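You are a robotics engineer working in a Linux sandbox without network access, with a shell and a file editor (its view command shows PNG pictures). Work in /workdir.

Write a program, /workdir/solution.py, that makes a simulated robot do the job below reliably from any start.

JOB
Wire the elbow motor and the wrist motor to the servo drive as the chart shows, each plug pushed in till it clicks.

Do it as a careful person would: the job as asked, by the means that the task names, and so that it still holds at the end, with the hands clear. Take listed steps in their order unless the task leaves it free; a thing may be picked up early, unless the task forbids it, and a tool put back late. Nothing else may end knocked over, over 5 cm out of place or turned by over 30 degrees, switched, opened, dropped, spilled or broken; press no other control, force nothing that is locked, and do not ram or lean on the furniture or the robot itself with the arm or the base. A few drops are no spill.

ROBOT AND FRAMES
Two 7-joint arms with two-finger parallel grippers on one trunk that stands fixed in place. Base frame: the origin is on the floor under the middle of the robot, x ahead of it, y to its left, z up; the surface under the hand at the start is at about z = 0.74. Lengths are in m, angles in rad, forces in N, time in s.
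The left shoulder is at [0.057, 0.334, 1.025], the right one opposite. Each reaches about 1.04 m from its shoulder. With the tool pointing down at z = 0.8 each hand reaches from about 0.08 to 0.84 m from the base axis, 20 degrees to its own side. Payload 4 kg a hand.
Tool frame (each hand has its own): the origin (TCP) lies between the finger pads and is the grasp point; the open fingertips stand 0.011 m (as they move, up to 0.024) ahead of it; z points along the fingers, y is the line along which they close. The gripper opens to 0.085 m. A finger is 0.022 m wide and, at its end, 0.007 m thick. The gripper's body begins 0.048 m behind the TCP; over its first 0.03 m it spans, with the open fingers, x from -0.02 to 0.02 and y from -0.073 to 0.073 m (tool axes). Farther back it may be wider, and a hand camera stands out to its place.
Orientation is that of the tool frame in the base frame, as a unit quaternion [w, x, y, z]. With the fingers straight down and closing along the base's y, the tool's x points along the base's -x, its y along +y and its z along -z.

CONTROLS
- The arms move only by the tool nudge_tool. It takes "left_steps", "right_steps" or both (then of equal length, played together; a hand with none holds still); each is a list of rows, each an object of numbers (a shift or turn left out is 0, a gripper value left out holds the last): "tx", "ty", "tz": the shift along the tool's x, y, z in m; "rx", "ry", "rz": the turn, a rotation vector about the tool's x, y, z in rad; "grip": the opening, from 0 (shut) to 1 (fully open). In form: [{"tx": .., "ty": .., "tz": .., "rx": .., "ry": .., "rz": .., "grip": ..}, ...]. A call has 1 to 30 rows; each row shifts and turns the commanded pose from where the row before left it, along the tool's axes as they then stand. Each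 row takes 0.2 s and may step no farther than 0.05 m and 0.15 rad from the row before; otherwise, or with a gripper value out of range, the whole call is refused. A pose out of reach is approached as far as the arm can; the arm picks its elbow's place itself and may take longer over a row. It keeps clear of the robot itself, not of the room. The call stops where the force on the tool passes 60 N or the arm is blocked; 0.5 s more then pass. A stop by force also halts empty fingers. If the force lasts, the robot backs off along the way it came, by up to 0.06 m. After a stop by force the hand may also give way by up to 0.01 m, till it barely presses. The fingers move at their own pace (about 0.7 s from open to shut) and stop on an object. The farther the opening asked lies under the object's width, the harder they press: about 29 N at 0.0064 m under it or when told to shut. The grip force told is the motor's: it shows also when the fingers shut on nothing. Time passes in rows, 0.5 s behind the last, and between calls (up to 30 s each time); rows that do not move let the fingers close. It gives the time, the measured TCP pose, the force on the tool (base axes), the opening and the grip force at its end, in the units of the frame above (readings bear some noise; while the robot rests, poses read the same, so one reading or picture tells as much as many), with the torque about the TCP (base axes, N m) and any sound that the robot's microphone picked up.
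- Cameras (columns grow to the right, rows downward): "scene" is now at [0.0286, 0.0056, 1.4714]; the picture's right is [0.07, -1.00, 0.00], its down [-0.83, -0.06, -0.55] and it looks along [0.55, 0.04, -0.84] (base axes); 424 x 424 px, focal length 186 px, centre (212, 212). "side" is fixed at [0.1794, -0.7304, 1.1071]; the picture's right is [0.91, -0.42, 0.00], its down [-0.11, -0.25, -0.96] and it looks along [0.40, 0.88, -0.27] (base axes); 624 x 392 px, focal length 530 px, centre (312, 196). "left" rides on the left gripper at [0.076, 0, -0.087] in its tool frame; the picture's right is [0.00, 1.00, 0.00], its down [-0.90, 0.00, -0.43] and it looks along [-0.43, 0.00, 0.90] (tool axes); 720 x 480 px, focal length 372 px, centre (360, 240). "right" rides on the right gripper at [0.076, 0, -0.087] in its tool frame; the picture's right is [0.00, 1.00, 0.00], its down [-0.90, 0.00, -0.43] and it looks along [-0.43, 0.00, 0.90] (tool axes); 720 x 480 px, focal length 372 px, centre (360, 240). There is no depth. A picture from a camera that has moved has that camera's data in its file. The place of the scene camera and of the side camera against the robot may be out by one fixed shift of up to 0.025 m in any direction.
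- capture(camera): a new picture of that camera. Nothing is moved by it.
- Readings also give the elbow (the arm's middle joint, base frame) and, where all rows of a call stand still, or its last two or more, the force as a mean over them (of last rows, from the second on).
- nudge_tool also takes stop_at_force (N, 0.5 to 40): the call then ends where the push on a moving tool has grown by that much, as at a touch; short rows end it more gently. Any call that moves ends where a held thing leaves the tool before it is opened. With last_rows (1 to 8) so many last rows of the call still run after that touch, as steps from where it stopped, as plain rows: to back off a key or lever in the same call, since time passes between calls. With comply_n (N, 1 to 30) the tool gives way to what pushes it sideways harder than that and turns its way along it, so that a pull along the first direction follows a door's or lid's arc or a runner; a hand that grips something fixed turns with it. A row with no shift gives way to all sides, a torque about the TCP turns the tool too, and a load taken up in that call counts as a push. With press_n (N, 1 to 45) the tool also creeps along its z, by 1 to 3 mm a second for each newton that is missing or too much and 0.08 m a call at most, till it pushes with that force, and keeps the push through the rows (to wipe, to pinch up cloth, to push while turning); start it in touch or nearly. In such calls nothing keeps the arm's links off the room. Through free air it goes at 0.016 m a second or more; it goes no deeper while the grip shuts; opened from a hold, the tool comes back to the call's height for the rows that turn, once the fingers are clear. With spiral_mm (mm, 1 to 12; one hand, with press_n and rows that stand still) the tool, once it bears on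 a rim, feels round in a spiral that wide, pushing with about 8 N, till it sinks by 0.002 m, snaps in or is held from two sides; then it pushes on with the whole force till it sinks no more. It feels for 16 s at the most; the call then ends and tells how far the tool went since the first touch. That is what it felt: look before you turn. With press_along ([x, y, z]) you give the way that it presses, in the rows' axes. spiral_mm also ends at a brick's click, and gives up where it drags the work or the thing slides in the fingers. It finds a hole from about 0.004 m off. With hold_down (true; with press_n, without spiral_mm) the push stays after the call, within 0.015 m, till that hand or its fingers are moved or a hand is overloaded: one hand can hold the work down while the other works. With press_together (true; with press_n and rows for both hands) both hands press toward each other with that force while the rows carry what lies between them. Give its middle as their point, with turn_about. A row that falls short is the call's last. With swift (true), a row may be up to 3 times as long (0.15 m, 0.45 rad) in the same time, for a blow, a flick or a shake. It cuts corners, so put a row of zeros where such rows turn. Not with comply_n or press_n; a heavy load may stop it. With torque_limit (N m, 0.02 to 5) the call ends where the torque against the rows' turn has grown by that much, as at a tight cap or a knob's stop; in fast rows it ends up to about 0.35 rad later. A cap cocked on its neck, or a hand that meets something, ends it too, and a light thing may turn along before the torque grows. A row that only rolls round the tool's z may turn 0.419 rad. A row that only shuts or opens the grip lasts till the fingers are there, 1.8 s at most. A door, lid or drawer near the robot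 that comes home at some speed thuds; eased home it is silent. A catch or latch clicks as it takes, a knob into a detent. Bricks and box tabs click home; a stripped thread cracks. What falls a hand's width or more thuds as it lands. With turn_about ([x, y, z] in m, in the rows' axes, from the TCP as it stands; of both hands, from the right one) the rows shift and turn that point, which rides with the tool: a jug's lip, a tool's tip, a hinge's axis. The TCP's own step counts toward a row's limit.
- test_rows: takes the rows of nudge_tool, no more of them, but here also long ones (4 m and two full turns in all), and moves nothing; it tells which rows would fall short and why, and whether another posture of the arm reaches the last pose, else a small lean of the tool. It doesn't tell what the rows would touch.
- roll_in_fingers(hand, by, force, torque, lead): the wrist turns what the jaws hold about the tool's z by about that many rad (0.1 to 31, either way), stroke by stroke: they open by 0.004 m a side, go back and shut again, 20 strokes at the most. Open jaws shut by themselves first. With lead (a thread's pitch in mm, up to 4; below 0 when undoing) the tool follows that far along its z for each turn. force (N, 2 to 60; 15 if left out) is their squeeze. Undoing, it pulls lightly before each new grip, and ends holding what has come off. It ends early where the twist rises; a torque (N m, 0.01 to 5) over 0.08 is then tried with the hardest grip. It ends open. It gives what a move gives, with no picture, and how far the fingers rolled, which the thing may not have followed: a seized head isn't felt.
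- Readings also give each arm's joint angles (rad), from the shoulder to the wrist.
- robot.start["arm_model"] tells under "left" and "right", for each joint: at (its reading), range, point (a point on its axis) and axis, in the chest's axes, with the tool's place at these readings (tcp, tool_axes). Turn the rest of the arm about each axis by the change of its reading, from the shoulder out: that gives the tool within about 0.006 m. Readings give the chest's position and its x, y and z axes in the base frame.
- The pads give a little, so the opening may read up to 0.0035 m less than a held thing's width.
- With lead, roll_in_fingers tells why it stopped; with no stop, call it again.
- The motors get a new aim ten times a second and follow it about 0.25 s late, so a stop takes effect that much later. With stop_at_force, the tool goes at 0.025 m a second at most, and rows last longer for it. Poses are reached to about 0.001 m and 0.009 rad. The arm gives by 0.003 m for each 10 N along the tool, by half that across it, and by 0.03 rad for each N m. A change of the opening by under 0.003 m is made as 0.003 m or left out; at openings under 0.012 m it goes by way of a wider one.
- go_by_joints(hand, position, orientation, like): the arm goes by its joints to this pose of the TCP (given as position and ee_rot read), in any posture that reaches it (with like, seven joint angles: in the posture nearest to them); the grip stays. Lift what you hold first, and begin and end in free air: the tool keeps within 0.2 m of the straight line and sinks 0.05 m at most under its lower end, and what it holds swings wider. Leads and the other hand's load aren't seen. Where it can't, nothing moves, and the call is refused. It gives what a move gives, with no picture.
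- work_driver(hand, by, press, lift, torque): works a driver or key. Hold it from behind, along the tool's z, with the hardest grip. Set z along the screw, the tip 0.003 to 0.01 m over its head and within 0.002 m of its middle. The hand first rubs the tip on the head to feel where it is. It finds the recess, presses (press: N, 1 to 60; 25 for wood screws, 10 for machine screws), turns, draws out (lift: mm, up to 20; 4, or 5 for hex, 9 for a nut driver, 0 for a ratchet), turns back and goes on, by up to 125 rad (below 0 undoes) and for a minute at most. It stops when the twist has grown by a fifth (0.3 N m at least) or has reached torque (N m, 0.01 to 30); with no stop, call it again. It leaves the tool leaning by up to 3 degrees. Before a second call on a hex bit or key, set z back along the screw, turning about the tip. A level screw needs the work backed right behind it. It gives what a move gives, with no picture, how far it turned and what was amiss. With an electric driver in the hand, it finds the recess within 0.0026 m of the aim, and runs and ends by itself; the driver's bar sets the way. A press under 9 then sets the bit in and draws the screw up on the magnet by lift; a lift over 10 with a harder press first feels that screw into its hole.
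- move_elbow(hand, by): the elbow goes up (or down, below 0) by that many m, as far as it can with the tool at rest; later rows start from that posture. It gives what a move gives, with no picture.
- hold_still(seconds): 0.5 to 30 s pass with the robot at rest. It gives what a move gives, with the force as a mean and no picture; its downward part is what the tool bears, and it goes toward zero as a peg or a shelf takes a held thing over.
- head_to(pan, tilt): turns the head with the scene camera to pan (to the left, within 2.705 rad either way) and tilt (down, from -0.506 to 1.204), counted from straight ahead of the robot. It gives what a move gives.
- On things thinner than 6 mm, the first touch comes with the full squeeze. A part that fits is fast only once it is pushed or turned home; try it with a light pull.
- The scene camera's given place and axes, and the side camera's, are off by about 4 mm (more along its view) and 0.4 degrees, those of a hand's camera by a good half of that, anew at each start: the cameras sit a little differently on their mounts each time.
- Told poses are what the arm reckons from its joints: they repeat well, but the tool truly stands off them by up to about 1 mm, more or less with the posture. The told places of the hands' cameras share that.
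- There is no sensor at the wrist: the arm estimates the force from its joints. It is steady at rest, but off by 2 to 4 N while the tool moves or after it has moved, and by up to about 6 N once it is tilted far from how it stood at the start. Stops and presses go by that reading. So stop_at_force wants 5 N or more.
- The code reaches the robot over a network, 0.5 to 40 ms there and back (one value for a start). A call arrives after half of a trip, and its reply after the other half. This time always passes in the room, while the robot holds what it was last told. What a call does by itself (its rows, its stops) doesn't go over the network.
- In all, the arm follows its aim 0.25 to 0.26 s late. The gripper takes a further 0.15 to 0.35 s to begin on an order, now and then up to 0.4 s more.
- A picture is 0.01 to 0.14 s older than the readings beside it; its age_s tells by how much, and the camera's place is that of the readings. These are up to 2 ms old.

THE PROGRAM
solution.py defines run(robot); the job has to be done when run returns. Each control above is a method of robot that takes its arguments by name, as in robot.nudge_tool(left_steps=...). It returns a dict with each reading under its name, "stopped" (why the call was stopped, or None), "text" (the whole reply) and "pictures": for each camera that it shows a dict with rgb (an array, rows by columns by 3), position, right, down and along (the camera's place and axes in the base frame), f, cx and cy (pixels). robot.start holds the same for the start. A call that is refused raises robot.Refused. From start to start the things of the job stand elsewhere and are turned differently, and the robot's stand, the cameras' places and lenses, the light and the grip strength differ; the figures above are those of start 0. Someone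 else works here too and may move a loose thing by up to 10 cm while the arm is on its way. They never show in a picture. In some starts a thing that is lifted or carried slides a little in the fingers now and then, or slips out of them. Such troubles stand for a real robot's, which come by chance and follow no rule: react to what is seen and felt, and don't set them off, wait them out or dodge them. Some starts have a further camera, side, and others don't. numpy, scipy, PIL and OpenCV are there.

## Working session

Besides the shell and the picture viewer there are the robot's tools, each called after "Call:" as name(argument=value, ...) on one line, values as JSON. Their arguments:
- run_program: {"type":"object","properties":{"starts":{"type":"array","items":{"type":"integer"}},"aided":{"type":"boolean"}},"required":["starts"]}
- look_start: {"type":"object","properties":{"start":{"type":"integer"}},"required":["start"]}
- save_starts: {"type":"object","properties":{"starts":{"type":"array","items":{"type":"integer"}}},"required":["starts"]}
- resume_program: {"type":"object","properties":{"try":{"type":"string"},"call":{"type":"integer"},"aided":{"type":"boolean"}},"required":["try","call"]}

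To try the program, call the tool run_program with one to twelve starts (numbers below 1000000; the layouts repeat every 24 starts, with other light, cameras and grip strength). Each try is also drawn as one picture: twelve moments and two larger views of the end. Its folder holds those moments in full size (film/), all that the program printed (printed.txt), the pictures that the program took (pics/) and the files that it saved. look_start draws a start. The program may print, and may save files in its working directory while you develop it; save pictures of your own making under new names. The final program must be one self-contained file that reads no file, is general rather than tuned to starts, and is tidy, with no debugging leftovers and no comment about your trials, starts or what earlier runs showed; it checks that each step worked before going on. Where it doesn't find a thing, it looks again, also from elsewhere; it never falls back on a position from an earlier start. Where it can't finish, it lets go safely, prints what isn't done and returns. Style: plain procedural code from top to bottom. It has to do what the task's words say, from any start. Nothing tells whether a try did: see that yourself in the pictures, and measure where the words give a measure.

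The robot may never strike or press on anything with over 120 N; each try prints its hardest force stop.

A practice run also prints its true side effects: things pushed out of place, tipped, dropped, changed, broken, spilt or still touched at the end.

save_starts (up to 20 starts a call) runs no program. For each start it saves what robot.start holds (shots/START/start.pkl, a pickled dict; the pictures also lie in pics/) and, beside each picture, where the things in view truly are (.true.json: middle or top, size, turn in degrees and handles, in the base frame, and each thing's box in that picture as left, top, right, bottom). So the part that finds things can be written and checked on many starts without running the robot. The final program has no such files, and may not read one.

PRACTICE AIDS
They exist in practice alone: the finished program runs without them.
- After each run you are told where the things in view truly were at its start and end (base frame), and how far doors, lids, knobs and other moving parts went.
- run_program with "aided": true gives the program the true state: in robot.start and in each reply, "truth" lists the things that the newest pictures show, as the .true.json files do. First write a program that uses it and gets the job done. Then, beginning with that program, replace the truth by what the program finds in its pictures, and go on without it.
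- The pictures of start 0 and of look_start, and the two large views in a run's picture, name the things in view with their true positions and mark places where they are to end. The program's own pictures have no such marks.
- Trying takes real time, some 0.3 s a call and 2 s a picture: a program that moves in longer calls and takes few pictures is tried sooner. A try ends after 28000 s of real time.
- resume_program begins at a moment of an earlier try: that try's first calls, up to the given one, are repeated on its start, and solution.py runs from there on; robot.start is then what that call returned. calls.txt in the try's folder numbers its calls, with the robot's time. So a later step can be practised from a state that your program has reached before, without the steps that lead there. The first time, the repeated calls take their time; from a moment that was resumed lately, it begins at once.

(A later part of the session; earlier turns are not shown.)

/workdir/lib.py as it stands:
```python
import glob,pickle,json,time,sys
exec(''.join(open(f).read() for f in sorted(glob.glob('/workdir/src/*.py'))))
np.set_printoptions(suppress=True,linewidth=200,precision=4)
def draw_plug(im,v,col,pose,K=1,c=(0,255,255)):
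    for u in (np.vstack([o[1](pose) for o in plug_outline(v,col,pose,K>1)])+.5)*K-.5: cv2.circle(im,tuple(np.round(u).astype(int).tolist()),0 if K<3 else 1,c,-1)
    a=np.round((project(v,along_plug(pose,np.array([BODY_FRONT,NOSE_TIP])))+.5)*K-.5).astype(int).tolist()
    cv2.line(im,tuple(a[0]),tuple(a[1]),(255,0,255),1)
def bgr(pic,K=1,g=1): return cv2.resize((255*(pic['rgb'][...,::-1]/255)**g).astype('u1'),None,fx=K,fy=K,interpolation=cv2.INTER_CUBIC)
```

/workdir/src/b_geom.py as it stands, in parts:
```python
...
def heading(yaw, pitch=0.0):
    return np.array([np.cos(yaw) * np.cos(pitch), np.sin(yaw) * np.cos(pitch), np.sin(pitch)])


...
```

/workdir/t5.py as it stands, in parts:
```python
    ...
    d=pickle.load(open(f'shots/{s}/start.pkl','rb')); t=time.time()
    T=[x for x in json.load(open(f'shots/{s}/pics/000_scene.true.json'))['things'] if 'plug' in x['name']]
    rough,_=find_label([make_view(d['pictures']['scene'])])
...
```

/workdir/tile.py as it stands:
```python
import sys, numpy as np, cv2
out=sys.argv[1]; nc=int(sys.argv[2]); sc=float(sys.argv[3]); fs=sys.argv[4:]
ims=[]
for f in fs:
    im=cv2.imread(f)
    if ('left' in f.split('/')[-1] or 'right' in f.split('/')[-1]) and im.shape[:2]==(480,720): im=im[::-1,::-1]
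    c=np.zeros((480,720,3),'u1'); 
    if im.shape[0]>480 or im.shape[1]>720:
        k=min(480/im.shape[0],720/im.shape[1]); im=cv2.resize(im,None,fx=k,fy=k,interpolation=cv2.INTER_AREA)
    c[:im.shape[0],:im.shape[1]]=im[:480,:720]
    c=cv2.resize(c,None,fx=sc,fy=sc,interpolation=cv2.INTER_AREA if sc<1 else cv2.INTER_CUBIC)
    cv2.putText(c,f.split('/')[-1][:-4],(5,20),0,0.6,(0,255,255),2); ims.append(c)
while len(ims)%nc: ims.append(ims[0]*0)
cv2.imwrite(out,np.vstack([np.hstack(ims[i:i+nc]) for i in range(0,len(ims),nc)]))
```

View /workdir/v/a.png

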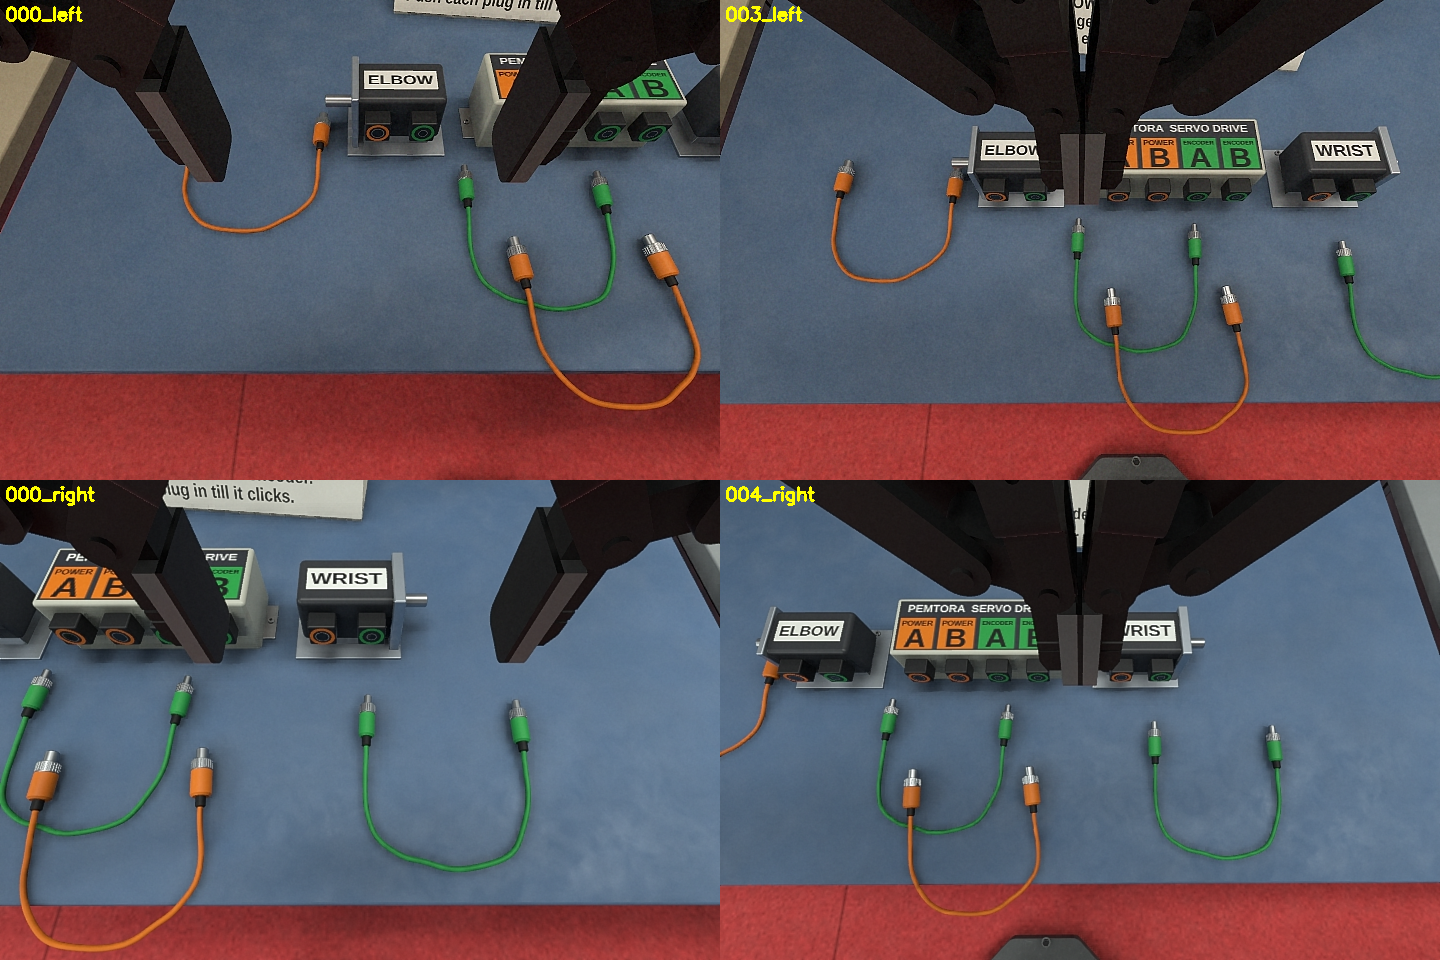

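```bash
cd /workdir && cat shots/0/pics/000_scene.true.json | head -c 3000; echo; python3 tile.py v/a.png 2 1 shots/0/pics/000_side.png shots/0/pics/000_scene.png shots/3/pics/000_left.png shots/3/pics/000_right.png; cat rows.json | head -c 600
```

```text
{"time_s": 0.0, "things": [{"name": "orange lead", "centre": [0.465, 0.404, 0.744], "corners": [[0.416, 0.366, 0.742], [0.473, 0.3, 0.749], [0.567, 0.424, 0.749], [0.476, 0.464, 0.742]], "top_z": 0.749, "box": [123, 194, 157, 222]}, {"name": "orange plug", "centre": [0.589, 0.408, 0.749], "size": [0.019, 0.019, 0.058], "yaw": -127.0, "tilt": 90, "foot_top_z": [0.74, 0.759], "box": [136, 186, 147, 195]}, {"name": "orange plug", "centre": [0.495, 0.283, 0.749], "size": [0.019, 0.019, 0.058], "yaw": -127.0, "tilt": 90, "foot_top_z": [0.74, 0.759], "box": [157, 203, 167, 211]}, {"name": "green lead", "centre": [0.501, 0.04, 0.743], "corners": [[0.474, 0.101, 0.742], [0.479, -0.018, 0.742], [0.578, -0.031, 0.748], [0.562, 0.124, 0.748]], "top_z": 0.748, "box": [197, 197, 230, 218]}, {"name": "green plug", "centre": [0.589, 0.127, 0.748], "size": [0.016, 0.016, 0.058], "yaw": -84.0, "tilt": 90, "foot_top_z": [0.74, 0.756], "box": [195, 189, 199, 198]}, {"name": "green plug", "centre": [0.605, -0.028, 0.748], "size": [0.016, 0.016, 0.058], "yaw": -84.0, "tilt": 90, "foot_top_z": [0.74, 0.756]}, {"name": "orange lead", "centre": [0.444, -0.101, 0.744], "corners": [[0.393, -0.068, 0.742], [0.46, -0.162, 0.742], [0.543, -0.135, 0.749], [0.465, 0.0, 0.749]], "top_z": 0.749, "box": [222, 204, 258, 232]}, {"name": "orange plug", "centre": [0.489, 0.014, 0.749], "size": [0.019, 0.019, 0.058], "yaw": -60.0, "tilt": 90, "foot_top_z": [0.74, 0.759], "box": [215, 206, 223, 216]}, {"name": "orange plug", "centre": [0.566, -0.122, 0.749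], "size": [0.019, 0.019, 0.058], "yaw": -60.0, "tilt": 90, "foot_top_z": [0.74, 0.759], "box": [244, 195, 251, 204]}, {"name": "green lead", "centre": [0.415, -0.215, 0.744], "corners": [[0.367, -0.167, 0.744], [0.415, -0.276, 0.742], [0.514, -0.255, 0.748], [0.444, -0.119, 0.75]], "top_z": 0.75, "box": [248, 210, 285, 239]}, {"name": "green plug", "centre": [0.469, -0.109, 0.749], "size": [0.016, 0.016, 0.058], "yaw": -68.0, "tilt": 88, "foot_top_z": [0.739, 0.758], "box": [242, 211, 249, 222]}, {"name": "green plug", "centre": [0.539, -0.245, 0.748], "size": [0.016, 0.016, 0.058], "yaw": -68.0, "tilt": 90, "foot_top_z": [0.74, 0.756], "box": [270, 201, 278, 210]}]}
{"0": [0.6250000000000002, 0.030000000000000304, 0.789], "1": [0.6220000000000002, -0.07199999999999979, 0.789], "2": [0.5260000000000001, 0.0270000000000003, 0.789], "3": [0.6220000000000002, -0.02099999999999974, 0.789], "4": [0.6160000000000002, 0.06600000000000034, 0.789], "5": [0.6760000000000003, 0.0270000000000003, 0.789], "6": [0.5740000000000002, -0.01799999999999974, 0.789], "7": [0.5260000000000001, -0.06599999999999978, 0.789], "8": [0.5230000000000001, -0.06599999999999978, 0.789], "9": [0.5770000000000002, -0.11999999999999983, 0.789], "10": [0.6730000000000003, 0.030000000000000
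```

View /workdir/v/a.png

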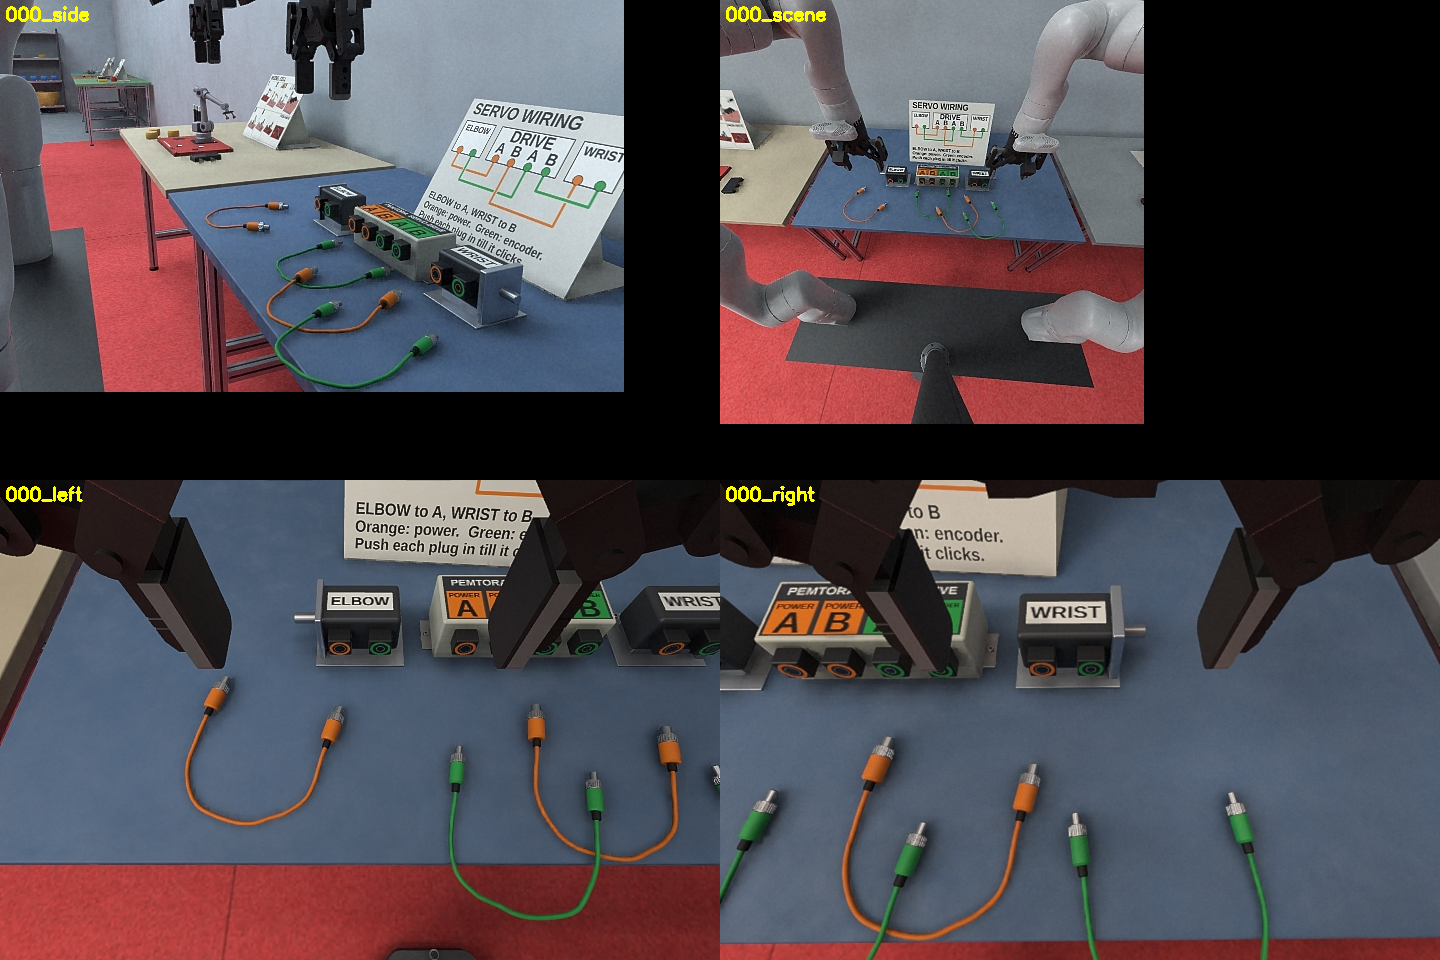

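```bash
cd /workdir && cat > t9.py <<'EOF'
from lib import *
rows=json.load(open('rows.json'))
ims=[]
for s in range(24):
    T=json.load(open(f'shots/{s}/pics/000_scene.true.json'))['things']
    r=rows[str(s)]; fx=round((r[0]-.025)/.05)*.05+.025; y0=round((r[1]-.03)/.05)*.05+.03
    im=np.full((200,480,3),255,'u1'); K=420
    P=lambda x,y:(int(240-(y-y0)*K),int(50-(x-fx)*K))
    cv2.line(im,P(fx-.245,y0+.6),P(fx-.245,y0-.6),(150,150,150),1)
    for y,c in zip(SOCKET_Y,SOCKET_COLOUR): cv2.rectangle(im,P(fx,y0+y+.014),P(fx+.022,y0+y-.014),(0,140,255) if c=='orange' else (0,160,0),-1)
    for a,b in ((.255,.16),(.1,-.1),(-.16,-.255)): cv2.rectangle(im,P(fx+.022,y0+a),P(fx+.08,y0+b),(90,90,90),-1)
    pl=[]
    for t in T:
        c=(0,140,255) if 'orange' in t['name'] else (0,160,0)
        if 'plug' in t['name']:
            a=heading(np.radians(t['yaw']+90)); m=np.array(t['centre'])
            cv2.line(im,P(*(m-.022*a)[:2]),P(*(m+.006*a)[:2]),c,7); cv2.line(im,P(*(m+.008*a)[:2]),P(*(m+.029*a)[:2]),(0,0,0),3)
            pl.append((m,a))
            if len(pl)==2:
                (m0,a0),(m1,a1)=pl; p0=m0-.029*a0; p1=m1-.029*a1; u=np.linspace(0,1,30)[:,None]
                B=(1-u)**3*p0+3*u*(1-u)**2*(p0-.16*a0)+3*u*u*(1-u)*(p1-.16*a1)+u**3*p1
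                cv2.polylines(im,[np.array([P(*b[:2]) for b in B])],False,c,2); pl=[]
        else: pl=[]
    cv2.putText(im,f'{s} x{fx:.3f} y{y0:.2f}',(3,14),0,.45,(0,0,0),1); cv2.rectangle(im,(0,0),(479,199),(0,0,0),1)
    ims.append(im)
cv2.imwrite('v/a.png',np.vstack([np.hstack(ims[i:i+4]) for i in range(0,24,4)]))
EOF
python3 t9.py
```

```text
(no output)
```

View /workdir/v/a.png

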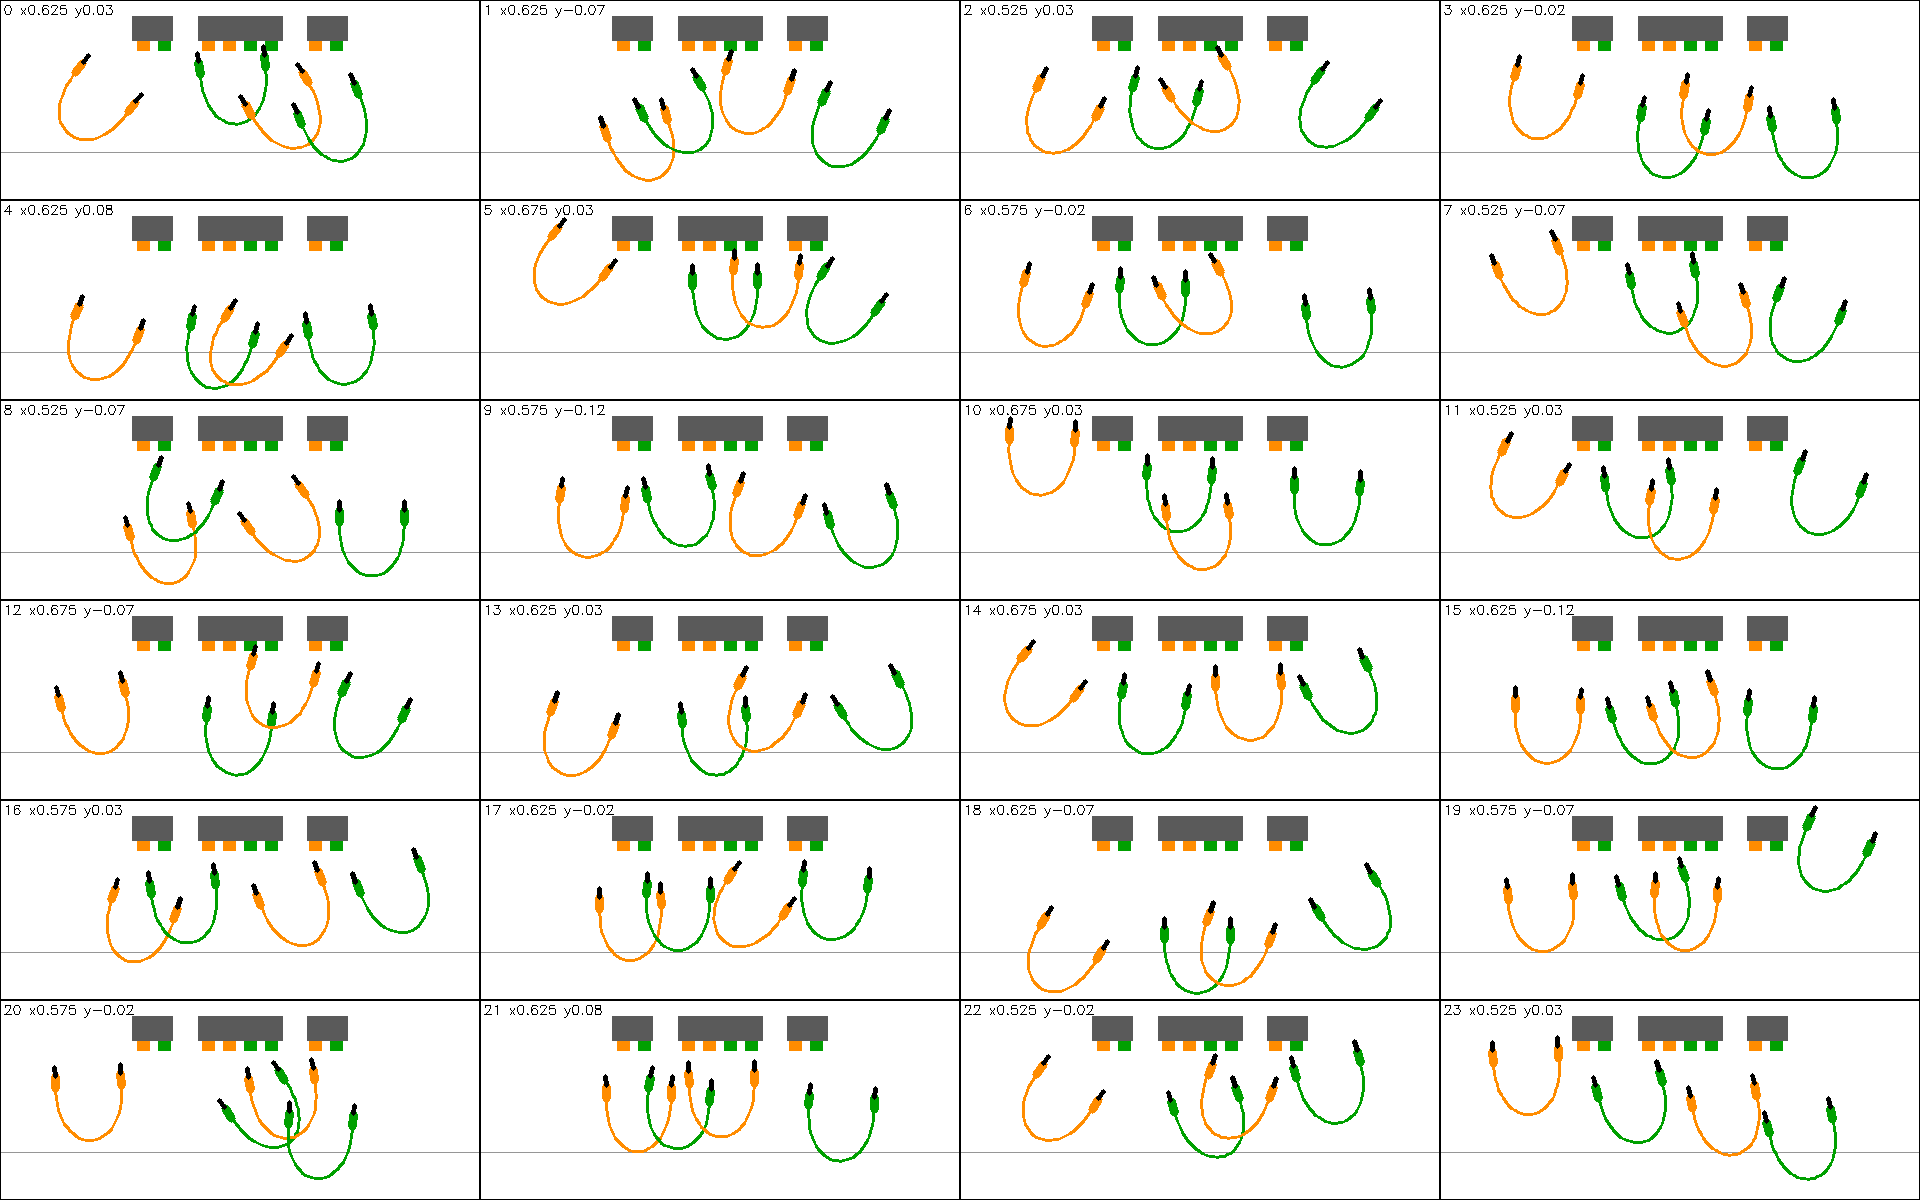

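```bash
cd /workdir && for r in 004 005 006; do echo == $r; sed -n '/^def run/,$p' runs/${r}_start0/solution.py; cut -c1-260 runs/${r}_start0/printed.txt | grep -v truth; done
```

```text
== 004
def run(robot):
    d=Dev(robot); h='right'
    d.go('left',[0.45,0.35,1.0],down())
    a=np.array([np.cos(.38),np.sin(.38),0]); c=np.array([0.539,-0.245,0])-0.006*a
    d.go(h,c+[0,0,0.80],down(0.38),grip=0.4)
    d.go(h,c+[0,0,0.755],step=0.01,stop_at_force=6)
    z=d.r['right_position'][2]
    d.go(h,c+[0,0,z+0.003]); d.cap(h)
    d.grip(h,0); d.cap(h)
    z=d.r['right_position'][2]
    d.go(h,c+[0,0,z+0.041]); d.cap(h); d.cap('side')
    d.go(h,[0.58,-0.1945,z+0.041],down()); d.cap(h); d.cap('side')
    for x in (0.588,0.592,0.596,0.600,0.603,0.606,0.609,0.612,0.615):
        d.go(h,[x,-0.1945,z+0.041],down())
        if x in (0.588,0.6,0.615): d.cap(h)
        if d.r['right_wrist_force'][0]<-30: break
    d.cap('side')
    d.grip(h,0.4); d.cap(h)
    d.go(h,[0.58,-0.1945,0.9],down()); d.cap(h); d.cap('side')
    d.save()
go err [ 0.1  0.3 -0.4] [-0.004  0.004  0.004] 1.6 left [0.4501, 0.3503, 0.9996] F [0.5, -1.2, 1.4] M [0.0, -0.1, -0.06] w 0.0851 0.1 None [] {}
go err [-0.3  0.3 -0.9] [-0.     0.002 -0.002] 3.9 right [0.5331, -0.2469, 0.7991] F [0.3, -0.7, 0.5] M [0.02, 0.08, 0.28] w 0.0345 0.1 None [] {}
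go err [-0.1  0.7  7.7] [-0.     0.002 -0.006] 6.2 right [0.5333, -0.2465, 0.7627] F [0.6, 0.8, 3.0] M [-0.14, 0.09, 0.18] w 0.0345 0.0 stopped in row 5 (right hand): the force on the tool changed by as much as was asked; the commanded pose now lies on the row
go err [ 0.1 -0.7  0.2] [-0.002 -0.002  0.   ] 7.0 right [0.5335, -0.2479, 0.7659] F [0.2, 0.2, 0.6] M [-0.1, 0.17, 0.2] w 0.0345 0.0 None [] {}
grip 8.1 right [0.5335, -0.2479, 0.7657] F [0.7, -0.1, 0.4] M [0.06, 0.15, 0.1] w 0.0161 28.8 None [] {}
go err [-0.  -0.9  0.2] [-0.002 -0.002  0.01 ] 9.1 right [0.5334, -0.2481, 0.8069] F [0.4, -0.1, 2.4] M [-0.17, 0.09, 0.09] w 0.0161 28.9 None [] {}
go err [-0.4 -1.1 -0.7] [-0.002 -0.006  0.01 ] 10.5 right [0.5796, -0.1956, 0.806] F [-1.4, -1.5, 0.0] M [0.07, -0.3, 0.14] w 0.0161 28.8 None [] {}
go err [-0.4 -0.6 -0.2] [ 0.    -0.006  0.006] 11.4 right [0.5876, -0.1951, 0.8065] F [-0.7, 1.4, 0.7] M [-0.22, -0.29, 0.04] w 0.0161 28.8 None [] {}
go err [-1.5 -0.8 -0.1] [-0.002 -0.002  0.002] 12.2 right [0.5905, -0.1953, 0.8066] F [-2.3, 0.6, 0.8] M [-0.25, 0.17, 0.13] w 0.0161 28.4 None [] {}
go err [-5.4 -0.5 -0.5] [-0.002  0.004  0.004] 12.9 right [0.5906, -0.195, 0.8062] F [-9.7, -0.4, 3.4] M [-0.25, 0.13, -0.01] w 0.0161 28.8 None [] {}
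go err [-9.3 -0.5 -0.3] [-0.004  0.012  0.006] 13.6 right [0.5907, -0.195, 0.8064] F [-16.9, -1.1, 6.1] M [-0.25, 0.16, 0.04] w 0.0161 29.3 None [] {}
go err [-11.9  -0.3  -0.6] [-0.006  0.02   0.006] 14.4 right [0.5911, -0.1948, 0.8061] F [-22.6, -1.3, 7.1] M [-0.31, 0.05, 0.04] w 0.0161 28.7 None [] {}
go err [-14.4  -0.2  -1.1] [-0.008  0.026  0.006] 15.1 right [0.5916, -0.1947, 0.8056] F [-28.7, -1.9, 9.3] M [-0.27, 0.12, -0.07] w 0.0161 29.1 None [] {}
go err [-17.   -0.4  -1.7] [-0.008  0.036  0.01 ] 15.8 right [0.592, -0.1949, 0.805] F [-32.7, -1.6, 10.3] M [-0.47, 0.1, -0.12] w 0.0161 28.6 None [] {}
grip 18.0 right [0.5921, -0.1949, 0.8048] F [-1.7, 2.6, 2.3] M [-0.32, -0.44, 0.02] w 0.0345 0.0 None [] {}
go err [-0.4 -1.3  0.2] [ 0.006 -0.006  0.002] 19.1 right [0.5796, -0.1958, 0.9002] F [1.5, 0.3, 1.5] M [-0.11, 0.0, 0.13] w 0.0345 0.2 None [] {}
== 005
def run(robot):
    d=Dev(robot); h='right'
    d.go('left',[0.45,0.35,1.0],down())
    a=np.array([np.cos(.38),np.sin(.38),0]); c=np.array([0.539,-0.245,0])-0.006*a
    d.go(h,c+[0,0,0.80],down(0.38),grip=0.4)
    z=0.7657
    d.go(h,c+[0,0,z],step=0.01)
    d.grip(h,0)
    d.go(h,c+[0,0,z+0.041])
    d.go(h,[0.58,-0.1945,z+0.041],down())
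    for y,dz in [(-0.1955,0.042),(-0.1965,0.042),(-0.1975,0.042),(-0.1985,0.042),(-0.1985,0.043),(-0.1985,0.044)]:
        d.go(h,[0.586,y,z+dz],down()); d.cap(h)
        d.go(h,[0.594,y,z+dz],down())
        if d.r['right_position'][0]>0.5925: break
    for x in (0.597,0.600,0.603,0.606,0.609,0.612,0.615,0.618):
        d.go(h,[x,y,z+dz],down())
        if x in (0.6,0.606,0.612): d.cap(h)
        if d.r['right_wrist_force'][0]<-30: break
    print(d.r['text'])
    d.go(h,[0.598,y,z+dz],down())
    d.go(h,[0.595,y,z+dz],down())
    d.go(h,[0.601,y,z+dz],down())
    d.grip(h,0.4); d.cap(h)
    d.go(h,[0.58,-0.1945,0.9],down()); d.cap(h); d.cap('side')
    d.save()
go err [ 0.2  0.6 -0.4] [-0.004  0.004  0.004] 1.6 left [0.4502, 0.3506, 0.9996] F [0.3, -1.3, 1.3] M [0.06, -0.24, -0.1] w 0.0851 0.1 None [] {}
go err [ 0.1  0.1 -1.2] [0.001 0.004 0.002] 3.8 right [0.5335, -0.2471, 0.7988] F [0.7, 0.0, -0.2] M [-0.07, 0.05, 0.16] w 0.0345 0.0 None [] {}
go err [ 0.1 -0.4 -0.8] [0.002 0.    0.002] 5.1 right [0.5335, -0.2476, 0.7649] F [0.8, 0.9, 2.9] M [-0.06, 0.11, 0.13] w 0.0345 0.1 None [] {}
grip 6.2 right [0.5335, -0.2477, 0.765] F [0.9, 1.0, 2.9] M [-0.03, 0.1, 0.1] w 0.0161 28.2 None [] {}
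go err [-0.5 -0.6 -0.3] [0.    0.    0.002] 7.2 right [0.5329, -0.2478, 0.8064] F [-1.5, 0.1, 1.7] M [-0.07, -0.31, 0.01] w 0.0161 28.9 None [] {}
go err [ 0.3  0.  -0.8] [ 0.    -0.004  0.   ] 8.5 right [0.5803, -0.1945, 0.8059] F [0.4, 0.9, -0.4] M [-0.19, -0.13, 0.15] w 0.0161 28.6 None [] {}
go err [ 0.4  0.1 -0.1] [ 0.002 -0.006  0.   ] 9.2 right [0.5864, -0.1954, 0.8076] F [-1.1, 0.1, 1.6] M [-0.14, -0.12, 0.0] w 0.0161 28.4 None [] {}
go err [-3.5 -0.1 -0.8] [-0.002  0.012  0.002] 10.0 right [0.5905, -0.1956, 0.8069] F [-7.3, -2.1, 5.3] M [-0.01, 0.08, -0.12] w 0.0161 29.1 None [] {}
go err [ 0.8 -0.5 -0.3] [0. 0. 0.] 10.7 right [0.5868, -0.197, 0.8074] F [-0.4, -0.7, 0.9] M [-0.03, -0.07, 0.06] w 0.0161 28.3 None [] {}
go err [-3.5  0.  -1. ] [0.    0.01  0.002] 11.5 right [0.5905, -0.1965, 0.8067] F [-8.6, -1.0, 3.1] M [-0.1, -0.25, 0.07] w 0.0161 29.0 None [] {}
go err [ 0.7 -0.3 -0. ] [0.002 0.    0.   ] 12.2 right [0.5867, -0.1978, 0.8077] F [1.6, 0.8, -0.4] M [-0.2, 0.36, 0.2] w 0.0161 28.3 None [] {}
go err [-3.6 -0.1 -1.1] [0.    0.008 0.002] 13.0 right [0.5904, -0.1976, 0.8066] F [-8.3, -1.3, 2.1] M [-0.25, 0.11, -0.05] w 0.0161 29.0 None [] {}
go err [ 0.6 -0.6 -0.1] [0.002 0.    0.   ] 13.7 right [0.5866, -0.1991, 0.8076] F [0.3, 0.6, 2.2] M [-0.21, 0.02, 0.03] w 0.0161 29.0 None [] {}
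go err [-1.5 -2.  -0.4] [-0.004  0.006 -0.004] 14.4 right [0.5925, -0.2005, 0.8073] F [-6.0, -3.0, 3.9] M [-0.27, -0.45, -0.15] w 0.0161 28.4 None [] {}
go err [ 0.6 -0.7 -0.4] [0. 0. 0.] 15.2 right [0.5866, -0.1992, 0.8083] F [0.7, 0.5, 0.5] M [-0.17, 0.03, 0.1] w 0.0161 28.8 None [] {}
go err [-1.6 -2.1 -1.4] [-0.002  0.006 -0.004] 15.9 right [0.5924, -0.2006, 0.8073] F [-2.6, -1.6, 3.5] M [-0.4, -0.08, -0.08] w 0.0161 28.4 None [] {}
go err [ 0.2 -0.2 -0.1] [0.    0.002 0.   ] 16.7 right [0.5862, -0.1987, 0.8096] F [0.7, 0.8, 1.5] M [-0.08, 0.01, -0.01] w 0.0161 28.8 None [] {}
go err [-3.4  0.3 -1.2] [0.    0.008 0.002] 17.4 right [0.5906, -0.1982, 0.8085] F [-5.9, 0.3, 4.4] M [-0.4, 0.18, 0.02] w 0.0161 28.8 None [] {}
go err [-6.3  0.2 -1. ] [-0.002  0.016  0.004] 18.2 right [0.5907, -0.1983, 0.8087] F [-12.0, 0.1, 6.7] M [-0.36, 0.18, 0.03] w 0.0161 28.9 None [] {}
go err [-9.2  0.3 -0.8] [-0.004  0.022  0.004] 18.9 right [0.5908, -0.1982, 0.8089] F [-17.5, -0.8, 8.4] M [-0.38, 0.23, 0.01] w 0.0161 28.4 None [] {}
go err [-11.9   0.1  -1.9] [-0.004  0.026  0.004] 19.6 right [0.5911, -0.1984, 0.8078] F [-21.5, -1.3, 7.5] M [-0.4, 0.23, 0.02] w 0.0161 28.8 None [] {}
go err [-14.4   0.1  -2.3] [-0.006  0.032  0.008] 20.4 right [0.5916, -0.1984, 0.8074] F [-26.9, -1.7, 8.3] M [-0.47, 0.27, 0.1] w 0.0161 28.8 None [] {}
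go err [-16.8   0.   -3.4] [-0.006  0.04   0.008] 21.1 right [0.5922, -0.1985, 0.8063] F [-31.1, -2.7, 8.3] M [-0.51, 0.34, 0.11] w 0.0156 28.2 None [] {}
t: 21.1
left_position: [0.4493, 0.3502, 1.0004]
left_ee_rot: [0.0, -0.002, 1.0, -0.001]
left_wrist_force: [0.7, -0.9, 0.9]
left_moment: [0.29, 0.05, -0.12]
left_gripper_width: 0.0851
left_grasp_force: 0.0
left_joint angles: [-0.771, 0.408, -1.0, 1.707, 0.36, 1.229, 2.822]
left_elbow: [0.17, 0.4491, 1.4129]
right_position: [0.5922, -0.1985, 0.8063]
right_ee_rot: [-0.02, -0.004, 1.0, -0.003]
right_wrist_force: [-31.1, -2.7, 8.3]
right_moment: [-0.51, 0.34, 0.11]
right_gripper_width: 0.0156
right_grasp_force: 28.2
right_joint angles: [-0.12, 0.963, -0.709, 1.372, 0.641, 1.086, 2.456]
right_elbow: [0.4, -0.3782, 1.268]
right joints allow a turn about the tool's z of: [6.283, -0.873]
chest position: [-0.0008, 0.0001, 1.0249]
chest axes: [[1.0, 0.0, 0.0008], [0.0, 1.0, 0.0001], [-0.0008, -0.0001, 1.0]]
head pan, tilt: [0.066, 0.99]
go err [-6.   0.3 -4.2] [0.    0.02  0.006] 21.9 right [0.592, -0.1982, 0.8055] F [-9.7, 2.1, 0.0] M [-0.45, 0.18, 0.08] w 0.0156 28.9 None [] {}
go err [-3.2  0.1 -3.1] [0.    0.014 0.004] 22.6 right [0.5918, -0.1984, 0.8066] F [-6.0, 2.8, -0.8] M [-0.43, 0.28, 0.0] w 0.0156 29.0 None [] {}
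go err [-9.1  0.1 -2.8] [-0.002  0.022  0.006] 23.3 right [0.5919, -0.1984, 0.8069] F [-15.3, 0.9, 2.8] M [-0.37, 0.32, 0.04] w 0.0156 29.2 None [] {}
grip 24.9 right [0.5919, -0.1982, 0.8067] F [-0.3, 2.4, 1.5] M [-0.35, 0.14, 0.08] w 0.0345 0.1 None [] {}
go err [-0.2 -0.4  0.4] [ 0.     0.    -0.004] 26.0 right [0.5798, -0.1949, 0.9004] F [0.2, 0.5, 0.4] M [-0.15, 0.0, 0.06] w 0.0345 0.0 None [] {}
== 006
def run(robot):
    d=Dev(robot); h='right'
    d.go('left',[0.45,0.35,1.0],down())
    a=np.array([np.cos(.38),np.sin(.38),0]); c=np.array([0.539,-0.245,0])-0.006*a
    d.go(h,c+[0,0,0.80],down(0.38),grip=0.4)
    z=0.7657
    d.go(h,c+[0,0,z],step=0.01)
    d.grip(h,0)
    d.go(h,c+[0,0,z+0.041])
    y,dz=-0.2005,0.042
    d.go(h,[0.58,y,z+dz],down())
    d.go(h,[0.586,y,z+dz],down()); d.cap(h)
    for x in (0.594,0.597,0.600,0.603,0.606,0.609,0.612,0.615,0.618):
        d.go(h,[x,y,z+dz],down())
        if x in (0.6,0.606,0.612): d.cap(h)
        if d.r['right_wrist_force'][0]<-30: break
    d.go(h,[0.601,y,z+dz],down())
    d.go(h,[0.599,y,z+dz],down())
    d.go(h,[0.597,y,z+dz],down())
    d.go(h,[0.602,y,z+dz],down())
    d.grip(h,0.4); d.cap(h)
    d.go(h,[0.58,-0.1945,0.9],down()); d.cap(h); d.cap('side')
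    # second plug of the same lead
    t=[t for t in d.cap('scene')['truth'] if 'plug' in t['name']][6]
    yaw=np.radians(t['yaw']+90); a=np.array([np.cos(yaw),np.sin(yaw),0]); c=np.array([*t['centre'][:2],0])-0.006*a
    d.go(h,c+[0,0,0.85],down(yaw),grip=0.4); d.cap(h)
    d.go(h,c+[0,0,z],step=0.01)
    d.grip(h,0)
    d.go(h,c+[0,0,z+0.06]); d.cap('side')
    d.go(h,[0.55,-0.0485,z+0.06],down()); d.cap('side')
    d.go(h,[0.583,-0.0485,z+dz],down()); d.cap(h)
    d.go(h,[0.62,-0.0485,z+dz],step=0.003,stop_at_force=22); d.cap(h)
    print(d.r['text'])
    d.grip(h,0.4); d.cap(h)
    d.go(h,[0.58,-0.0485,0.95],down()); d.cap(h); d.cap('side')
    d.save()
go err [-0.2  0.6 -0.1] [-0.004  0.004  0.004] 1.6 left [0.4498, 0.3506, 0.9999] F [0.4, -1.3, 1.4] M [0.05, -0.19, -0.1] w 0.0851 0.1 None [] {}
go err [ 0.1  0.1 -0.9] [-0.002 -0.002  0.002] 3.8 right [0.5335, -0.2471, 0.7991] F [0.3, -0.3, 0.2] M [-0.05, 0.08, 0.18] w 0.0345 0.1 None [] {}
go err [-0.3  0.2 -0.6] [-0.002 -0.002  0.002] 5.2 right [0.5331, -0.247, 0.7651] F [0.7, 1.0, 3.0] M [-0.06, 0.05, 0.08] w 0.0345 0.0 None [] {}
grip 6.3 right [0.5331, -0.2469, 0.7653] F [0.7, 1.1, 3.5] M [-0.02, 0.08, 0.08] w 0.0161 29.0 None [] {}
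go err [-0.1 -0.2 -0.2] [-0.002 -0.002  0.   ] 7.2 right [0.5333, -0.2474, 0.8065] F [-1.2, -0.1, 1.0] M [-0.02, -0.21, 0.08] w 0.0161 28.7 None [] {}
go err [ 0.2 -0.2 -0.5] [-0.004  0.002 -0.002] 8.5 right [0.5802, -0.2007, 0.8072] F [0.5, 0.9, -0.3] M [-0.13, -0.05, 0.12] w 0.0161 29.0 None [] {}
go err [ 0.3  0.4 -0.7] [-0.004  0.002  0.   ] 9.3 right [0.5863, -0.2001, 0.807] F [-0.6, 0.2, 1.9] M [-0.15, -0.05, -0.01] w 0.0161 28.7 None [] {}
go err [-0.7 -0.5  0.1] [-0.004  0.004  0.   ] 10.0 right [0.5933, -0.201, 0.8078] F [-2.2, -1.4, 4.4] M [0.0, 0.11, 0.02] w 0.0161 28.4 None [] {}
go err [-2.8 -0.4  0.2] [-0.004  0.006  0.   ] 10.8 right [0.5942, -0.2009, 0.8079] F [-5.8, -2.3, 3.7] M [-0.07, -0.03, 0.05] w 0.0161 28.9 None [] {}
go err [-3.4 -0.4  0.4] [-0.006  0.006  0.   ] 11.5 right [0.5966, -0.2009, 0.8081] F [-6.6, -1.5, 3.5] M [-0.08, -0.04, 0.06] w 0.0161 28.9 None [] {}
go err [-5.5 -0.3  0.3] [-0.004  0.012  0.002] 12.2 right [0.5975, -0.2008, 0.808] F [-9.9, -1.8, 3.8] M [-0.2, 0.28, 0.08] w 0.0161 28.9 None [] {}
go err [-7.2 -0.3  0.4] [-0.008  0.014  0.002] 13.0 right [0.5988, -0.2008, 0.8081] F [-15.0, -2.5, 6.5] M [-0.26, 0.21, -0.01] w 0.0161 29.5 None [] {}
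go err [-6.3 -0.2  0.4] [-0.006  0.012  0.004] 13.7 right [0.6027, -0.2007, 0.8081] F [-14.6, -0.9, 6.0] M [-0.34, -0.04, -0.04] w 0.0161 28.7 None ['heard: snap'] {'heard': 'snap'}
go err [-9.1 -0.2  0.3] [-0.006  0.02   0.006] 14.5 right [0.6029, -0.2007, 0.808] F [-20.1, -0.6, 7.5] M [-0.36, 0.01, -0.07] w 0.0161 29.0 None [] {}
go err [-11.8   0.   -0.5] [-0.008  0.024  0.004] 15.2 right [0.6032, -0.2005, 0.8072] F [-22.3, -1.5, 8.6] M [-0.38, 0.13, -0.09] w 0.0161 28.8 None [] {}
go err [-14.5   0.   -0.6] [-0.01   0.034  0.004] 16.0 right [0.6035, -0.2005, 0.8071] F [-27.6, -2.6, 9.6] M [-0.4, 0.26, -0.06] w 0.0161 28.4 None [] {}
go err [ 2.  -0.3 -1.5] [-0.002  0.002  0.002] 16.7 right [0.603, -0.2008, 0.8062] F [3.7, 1.7, -2.3] M [-0.17, -0.1, -0.05] w 0.0161 28.9 None [] {}
go err [ 3.9 -0.3 -1.6] [-0.002 -0.002  0.   ] 17.4 right [0.6029, -0.2008, 0.8061] F [5.0, 2.1, -2.0] M [-0.2, -0.17, 0.0] w 0.0161 28.7 None [] {}
go err [ 4.9 -0.4 -1.7] [ 0.    -0.004  0.   ] 18.1 right [0.6019, -0.2009, 0.806] F [8.9, 2.6, -4.0] M [-0.23, -0.11, 0.02] w 0.0161 28.8 None [] {}
go err [-0.2 -0.4 -1.5] [-0.002  0.006  0.002] 18.9 right [0.6018, -0.2009, 0.8062] F [1.4, 1.1, -2.0] M [-0.2, 0.08, 0.05] w 0.0161 29.0 None [] {}
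grip 20.4 right [0.6019, -0.2009, 0.8064] F [0.5, 0.6, 1.4] M [-0.14, -0.05, -0.05] w 0.0345 0.0 None [] {}
go err [-0.2 -0.1 -0.1] [-0.002 -0.004  0.002] 21.6 right [0.5798, -0.1946, 0.8999] F [-0.1, 1.6, 0.7] M [-0.26, -0.02, 0.04] w 0.0345 0.0 None [] {}
go err [ 0.1 -0.2  0.1] [ 0.002 -0.006  0.006] 23.4 right [0.4552, -0.0967, 0.8501] F [-0.7, -1.1, 2.4] M [0.22, -0.26, 0.11] w 0.0345 0.2 None [] {}
go err [-0.1 -0.4 -0.5] [ 0.003 -0.001  0.002] 25.8 right [0.455, -0.0969, 0.7652] F [0.2, 0.6, 2.9] M [-0.15, -0.02, 0.01] w 0.0345 0.1 None [] {}
grip 26.9 right [0.455, -0.0968, 0.7654] F [0.2, 0.7, 3.3] M [-0.16, -0.02, 0.03] w 0.0156 28.8 None [] {}
go err [-0.2 -0.9  0.2] [ 0.005 -0.003  0.002] 27.8 right [0.4549, -0.0974, 0.8259] F [-0.1, 1.5, 2.2] M [-0.25, -0.02, 0.1] w 0.0156 28.7 None [] {}
go err [-0.3 -0.3  0.1] [-0.002  0.     0.004] 29.7 right [0.5497, -0.0488, 0.8258] F [-1.2, -0.3, 0.6] M [0.0, -0.29, 0.16] w 0.0156 29.4 None [] {}
go err [ 0.1 -0.3 -0.3] [-0.002  0.002  0.004] 30.5 right [0.5831, -0.0488, 0.8074] F [-0.7, -0.4, 2.3] M [-0.07, -0.15, -0.15] w 0.0156 29.4 None [] {}
go err [-28.5   0.2  -0.8] [-0.002  0.012  0.002] 32.8 right [0.5915, -0.0483, 0.8069] F [-0.3, 0.2, 2.7] M [-0.08, 0.11, 0.08] w 0.0152 29.1 stopped in row 9 (right hand): the force on the tool changed by as much as was asked; the commanded pose now lies on t
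t: 32.8
left_position: [0.45, 0.3503, 1.0003]
left_ee_rot: [-0.001, -0.002, 1.0, -0.001]
left_wrist_force: [0.0, -0.9, 1.4]
left_moment: [0.2, -0.15, -0.11]
left_gripper_width: 0.0851
left_grasp_force: 0.1
left_joint angles: [-0.771, 0.408, -1.0, 1.705, 0.36, 1.229, 2.824]
left_elbow: [0.17, 0.449, 1.413]
right_position: [0.5915, -0.0483, 0.8069]
right_ee_rot: [-0.006, -0.001, 1.0, -0.001]
right_wrist_force: [-0.3, 0.2, 2.7]
right_moment: [-0.08, 0.11, 0.08]
right_gripper_width: 0.0152
right_grasp_force: 29.1
right_joint angles: [0.182, 1.033, -0.681, 1.171, 0.628, 1.152, 2.274]
right_elbow: [0.415, -0.272, 1.244]
right joints allow a turn about the tool's z of: [6.283, -0.873]
chest position: [0.0001, -0.0, 1.0247]
chest axes: [[1.0, 0.0, 0.0], [0.0, 1.0, 0.0], [0.0, 0.0, 1.0]]
head pan, tilt: [0.066, 0.99]
stopped in row 9 (right hand): the force on the tool changed by as much as was asked; the commanded pose now lies on the row's line, as far along as the tool got
grip 34.0 right [0.5914, -0.0491, 0.8075] F [0.6, 1.1, 2.4] M [-0.15, 0.12, -0.01] w 0.034 0.1 None [] {}
go err [-2.2 -0.4  1.2] [ 0.002 -0.012  0.002] 35.5 right [0.5778, -0.0489, 0.9512] F [0.2, -0.6, 2.3] M [0.22, 0.02, 0.05] w 0.034 0.1 None [] {}
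```

```bash
cd /workdir && cat runs/007_start10/pics/003_left.json; python3 - <<'EOF'
import pickle
d=pickle.load(open('/workdir/shots/0/start.pkl','rb'))
print(d.keys()); print({k:v for k,v in d['pictures']['left'].items() if k!='rgb'})
EOF
cat runs/007_start10/printed.txt | cut -c1-400
python3 tile.py v/a.png 2 1 $(ls runs/006_start0/pics/*side.png | tail -2) $(ls runs/006_start0/pics/*right.png | tail -2)
```

```text
{"position": [0.4744, 0.1544, 1.2215], "right": [0.001, 1.0, -0.0015], "down": [0.9497, -0.0004, 0.3131], "along": [0.3131, -0.0017, -0.9497], "f": 371.5, "cx": 360.0, "cy": 240.0, "age_s": 0.054}dict_keys(['stopped', 'text', 't', 'left_position', 'left_ee_rot', 'left_wrist_force', 'left_moment', 'left_gripper_width', 'left_grasp_force', 'left_joint angles', 'left_elbow', 'right_position', 'right_ee_rot', 'right_wrist_force', 'right_moment', 'right_gripper_width', 'right_grasp_force', 'right_joint angles', 'right_elbow', 'chest position', 'chest axes', 'head pan, tilt', 'pictures', 'arm_model'])
{'position': array([0.3209, 0.2337, 1.1851]), 'right': array([-3.7e-03,  1.0e+00, -8.0e-04]), 'down': array([0.9031, 0.0037, 0.4295]), 'along': array([ 4.295e-01,  8.000e-04, -9.031e-01]), 'f': 371.5, 'cx': 360.0, 'cy': 240.0, 'age_s': 0.028}
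go err [-0.1  0.2  0.4] [ 0.    -0.002  0.   ] 1.6 left [0.5399, 0.1552, 1.1254] F [-0.2, -0.4, -2.0] M [-0.03, -0.06, -0.03] w 0.0 25.9 None [] {}
go err [-0.4 -0.8 -0.1] [-0.004 -0.002 -0.004] 3.0 right [0.5396, -0.0958, 1.1249] F [0.0, -1.7, 0.2] M [-0.1, -0.18, 0.1] w 0.0 32.4 None [] {}
go err [0.3 0.  0. ] [ 0.     0.    -0.002] 6.7 left [0.3503, 0.45, 1.05] F [0.7, 0.0, -0.4] M [0.16, -0.03, -0.25] w 0.0 26.1 None [] {}
0
[0.5, -0.1, 0.766] {'stopped': None, 'text': 'every row is in reach', 'every row is in reach': ''}
1.0
[0.5, -0.1, 0.766] {'stopped': None, 'text': 'every row is in reach', 'every row is in reach': ''}
1.3
[0.5, -0.1, 0.766] {'stopped': None, 'text': 'every row is in reach', 'every row is in reach': ''}
1.6
[0.5, -0.1, 0.766] {'stopped': None, 'text': 'right hand would fall short: row 2 (row 2: joint 7 at its end (1 is at the shoulder); short by 0.0 m and 0.209 rad; another posture of the arm reaches the last pose)', 'right hand would fall short': 'row 2 (row 2: joint 7 at its end (1 is at the shoulder); short by 0.0 m and 0.209 rad; another posture of the arm reaches the last pose)'}
2.0
[0.5, -0.1, 0.766] {'stopped': None, 'text': 'right hand would fall short: row 2 (row 2: joint 7 at its end (1 is at the shoulder); short by 0.0 m and 0.611 rad; another posture of the arm reaches the last pose)', 'right hand would fall short': 'row 2 (row 2: joint 7 at its end (1 is at the shoulder); short by 0.0 m and 0.611 rad; another posture of the arm reaches the last pose)'}
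2.6
[0.5, -0.1, 0.766] {'stopped': None, 'text': 'right hand would fall short: row 2 (row 2: joint 7 at its end (1 is at the shoulder); short by 0.0 m and 1.204 rad; another posture of the arm reaches the last pose)', 'right hand would fall short': 'row 2 (row 2: joint 7 at its end (1 is at the shoulder); short by 0.0 m and 1.204 rad; another posture of the arm reaches the last pose)'}
-2.8
[0.5, -0.1, 0.766] {'stopped': None, 'text': 'every row is in reach', 'every row is in reach': ''}
[0.65, 0, 0.807] {'stopped': None, 'text': 'every row is in reach', 'every row is in reach': ''}
[0.65, 0.03, 0.807] {'stopped': None, 'text': 'every row is in reach', 'every row is in reach': ''}
[0.65, 0.06, 0.807] {'stopped': None, 'text': 'every row is in reach', 'every row is in reach': ''}
[0.65, 0.1, 0.807] {'stopped': None, 'text': 'every row is in reach', 'every row is in reach': ''}
[0.65, 0.1, 0.807] {'stopped': None, 'text': 'every row is in reach', 'every row is in reach': ''}
go err [-0.1 -0.1  0.3] [ 0.001 -0.002  0.001] 8.8 right [0.4999, -0.1001, 0.9003] F [0.1, -2.1, 1.0] M [0.27, -0.07, -0.05] w 0.0 31.8 None [] {}
go err [ 0.1 -0.4  0.3] [ 0.003 -0.     0.002] 10.7 right [0.5001, -0.1004, 0.9003] F [0.2, -1.5, 0.6] M [0.09, -0.23, 0.18] w 0.0 31.9 None [] {}
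[-0.086, 1.482, -2.018, 1.529, 1.492, 2.018, 3.065] [0.476, -0.3799, 1.0679]
go err [-0.9 -0.6  0.8] [-0.004 -0.002 -0.596] 11.4 right [0.4991, -0.1006, 0.9008] F [-0.3, -1.4, 0.1] M [0.23, -0.31, 0.14] w 0.0 32.4 None [] {}
[-0.077, 1.492, -2.035, 1.531, 1.504, 2.04, 3.058] [0.4769, -0.377, 1.063]
go err [-1.7 -1.2 -0.1] [-0.004 -0.002 -0.596] 12.2 right [0.4983, -0.1012, 0.9199] F [-0.9, -0.6, 0.1] M [-0.04, -0.37, 0.06] w 0.0 32.2 None [] {}
[-0.073, 1.454, -2.044, 1.504, 1.475, 2.053, 3.061] [0.4751, -0.375, 1.0791]
```

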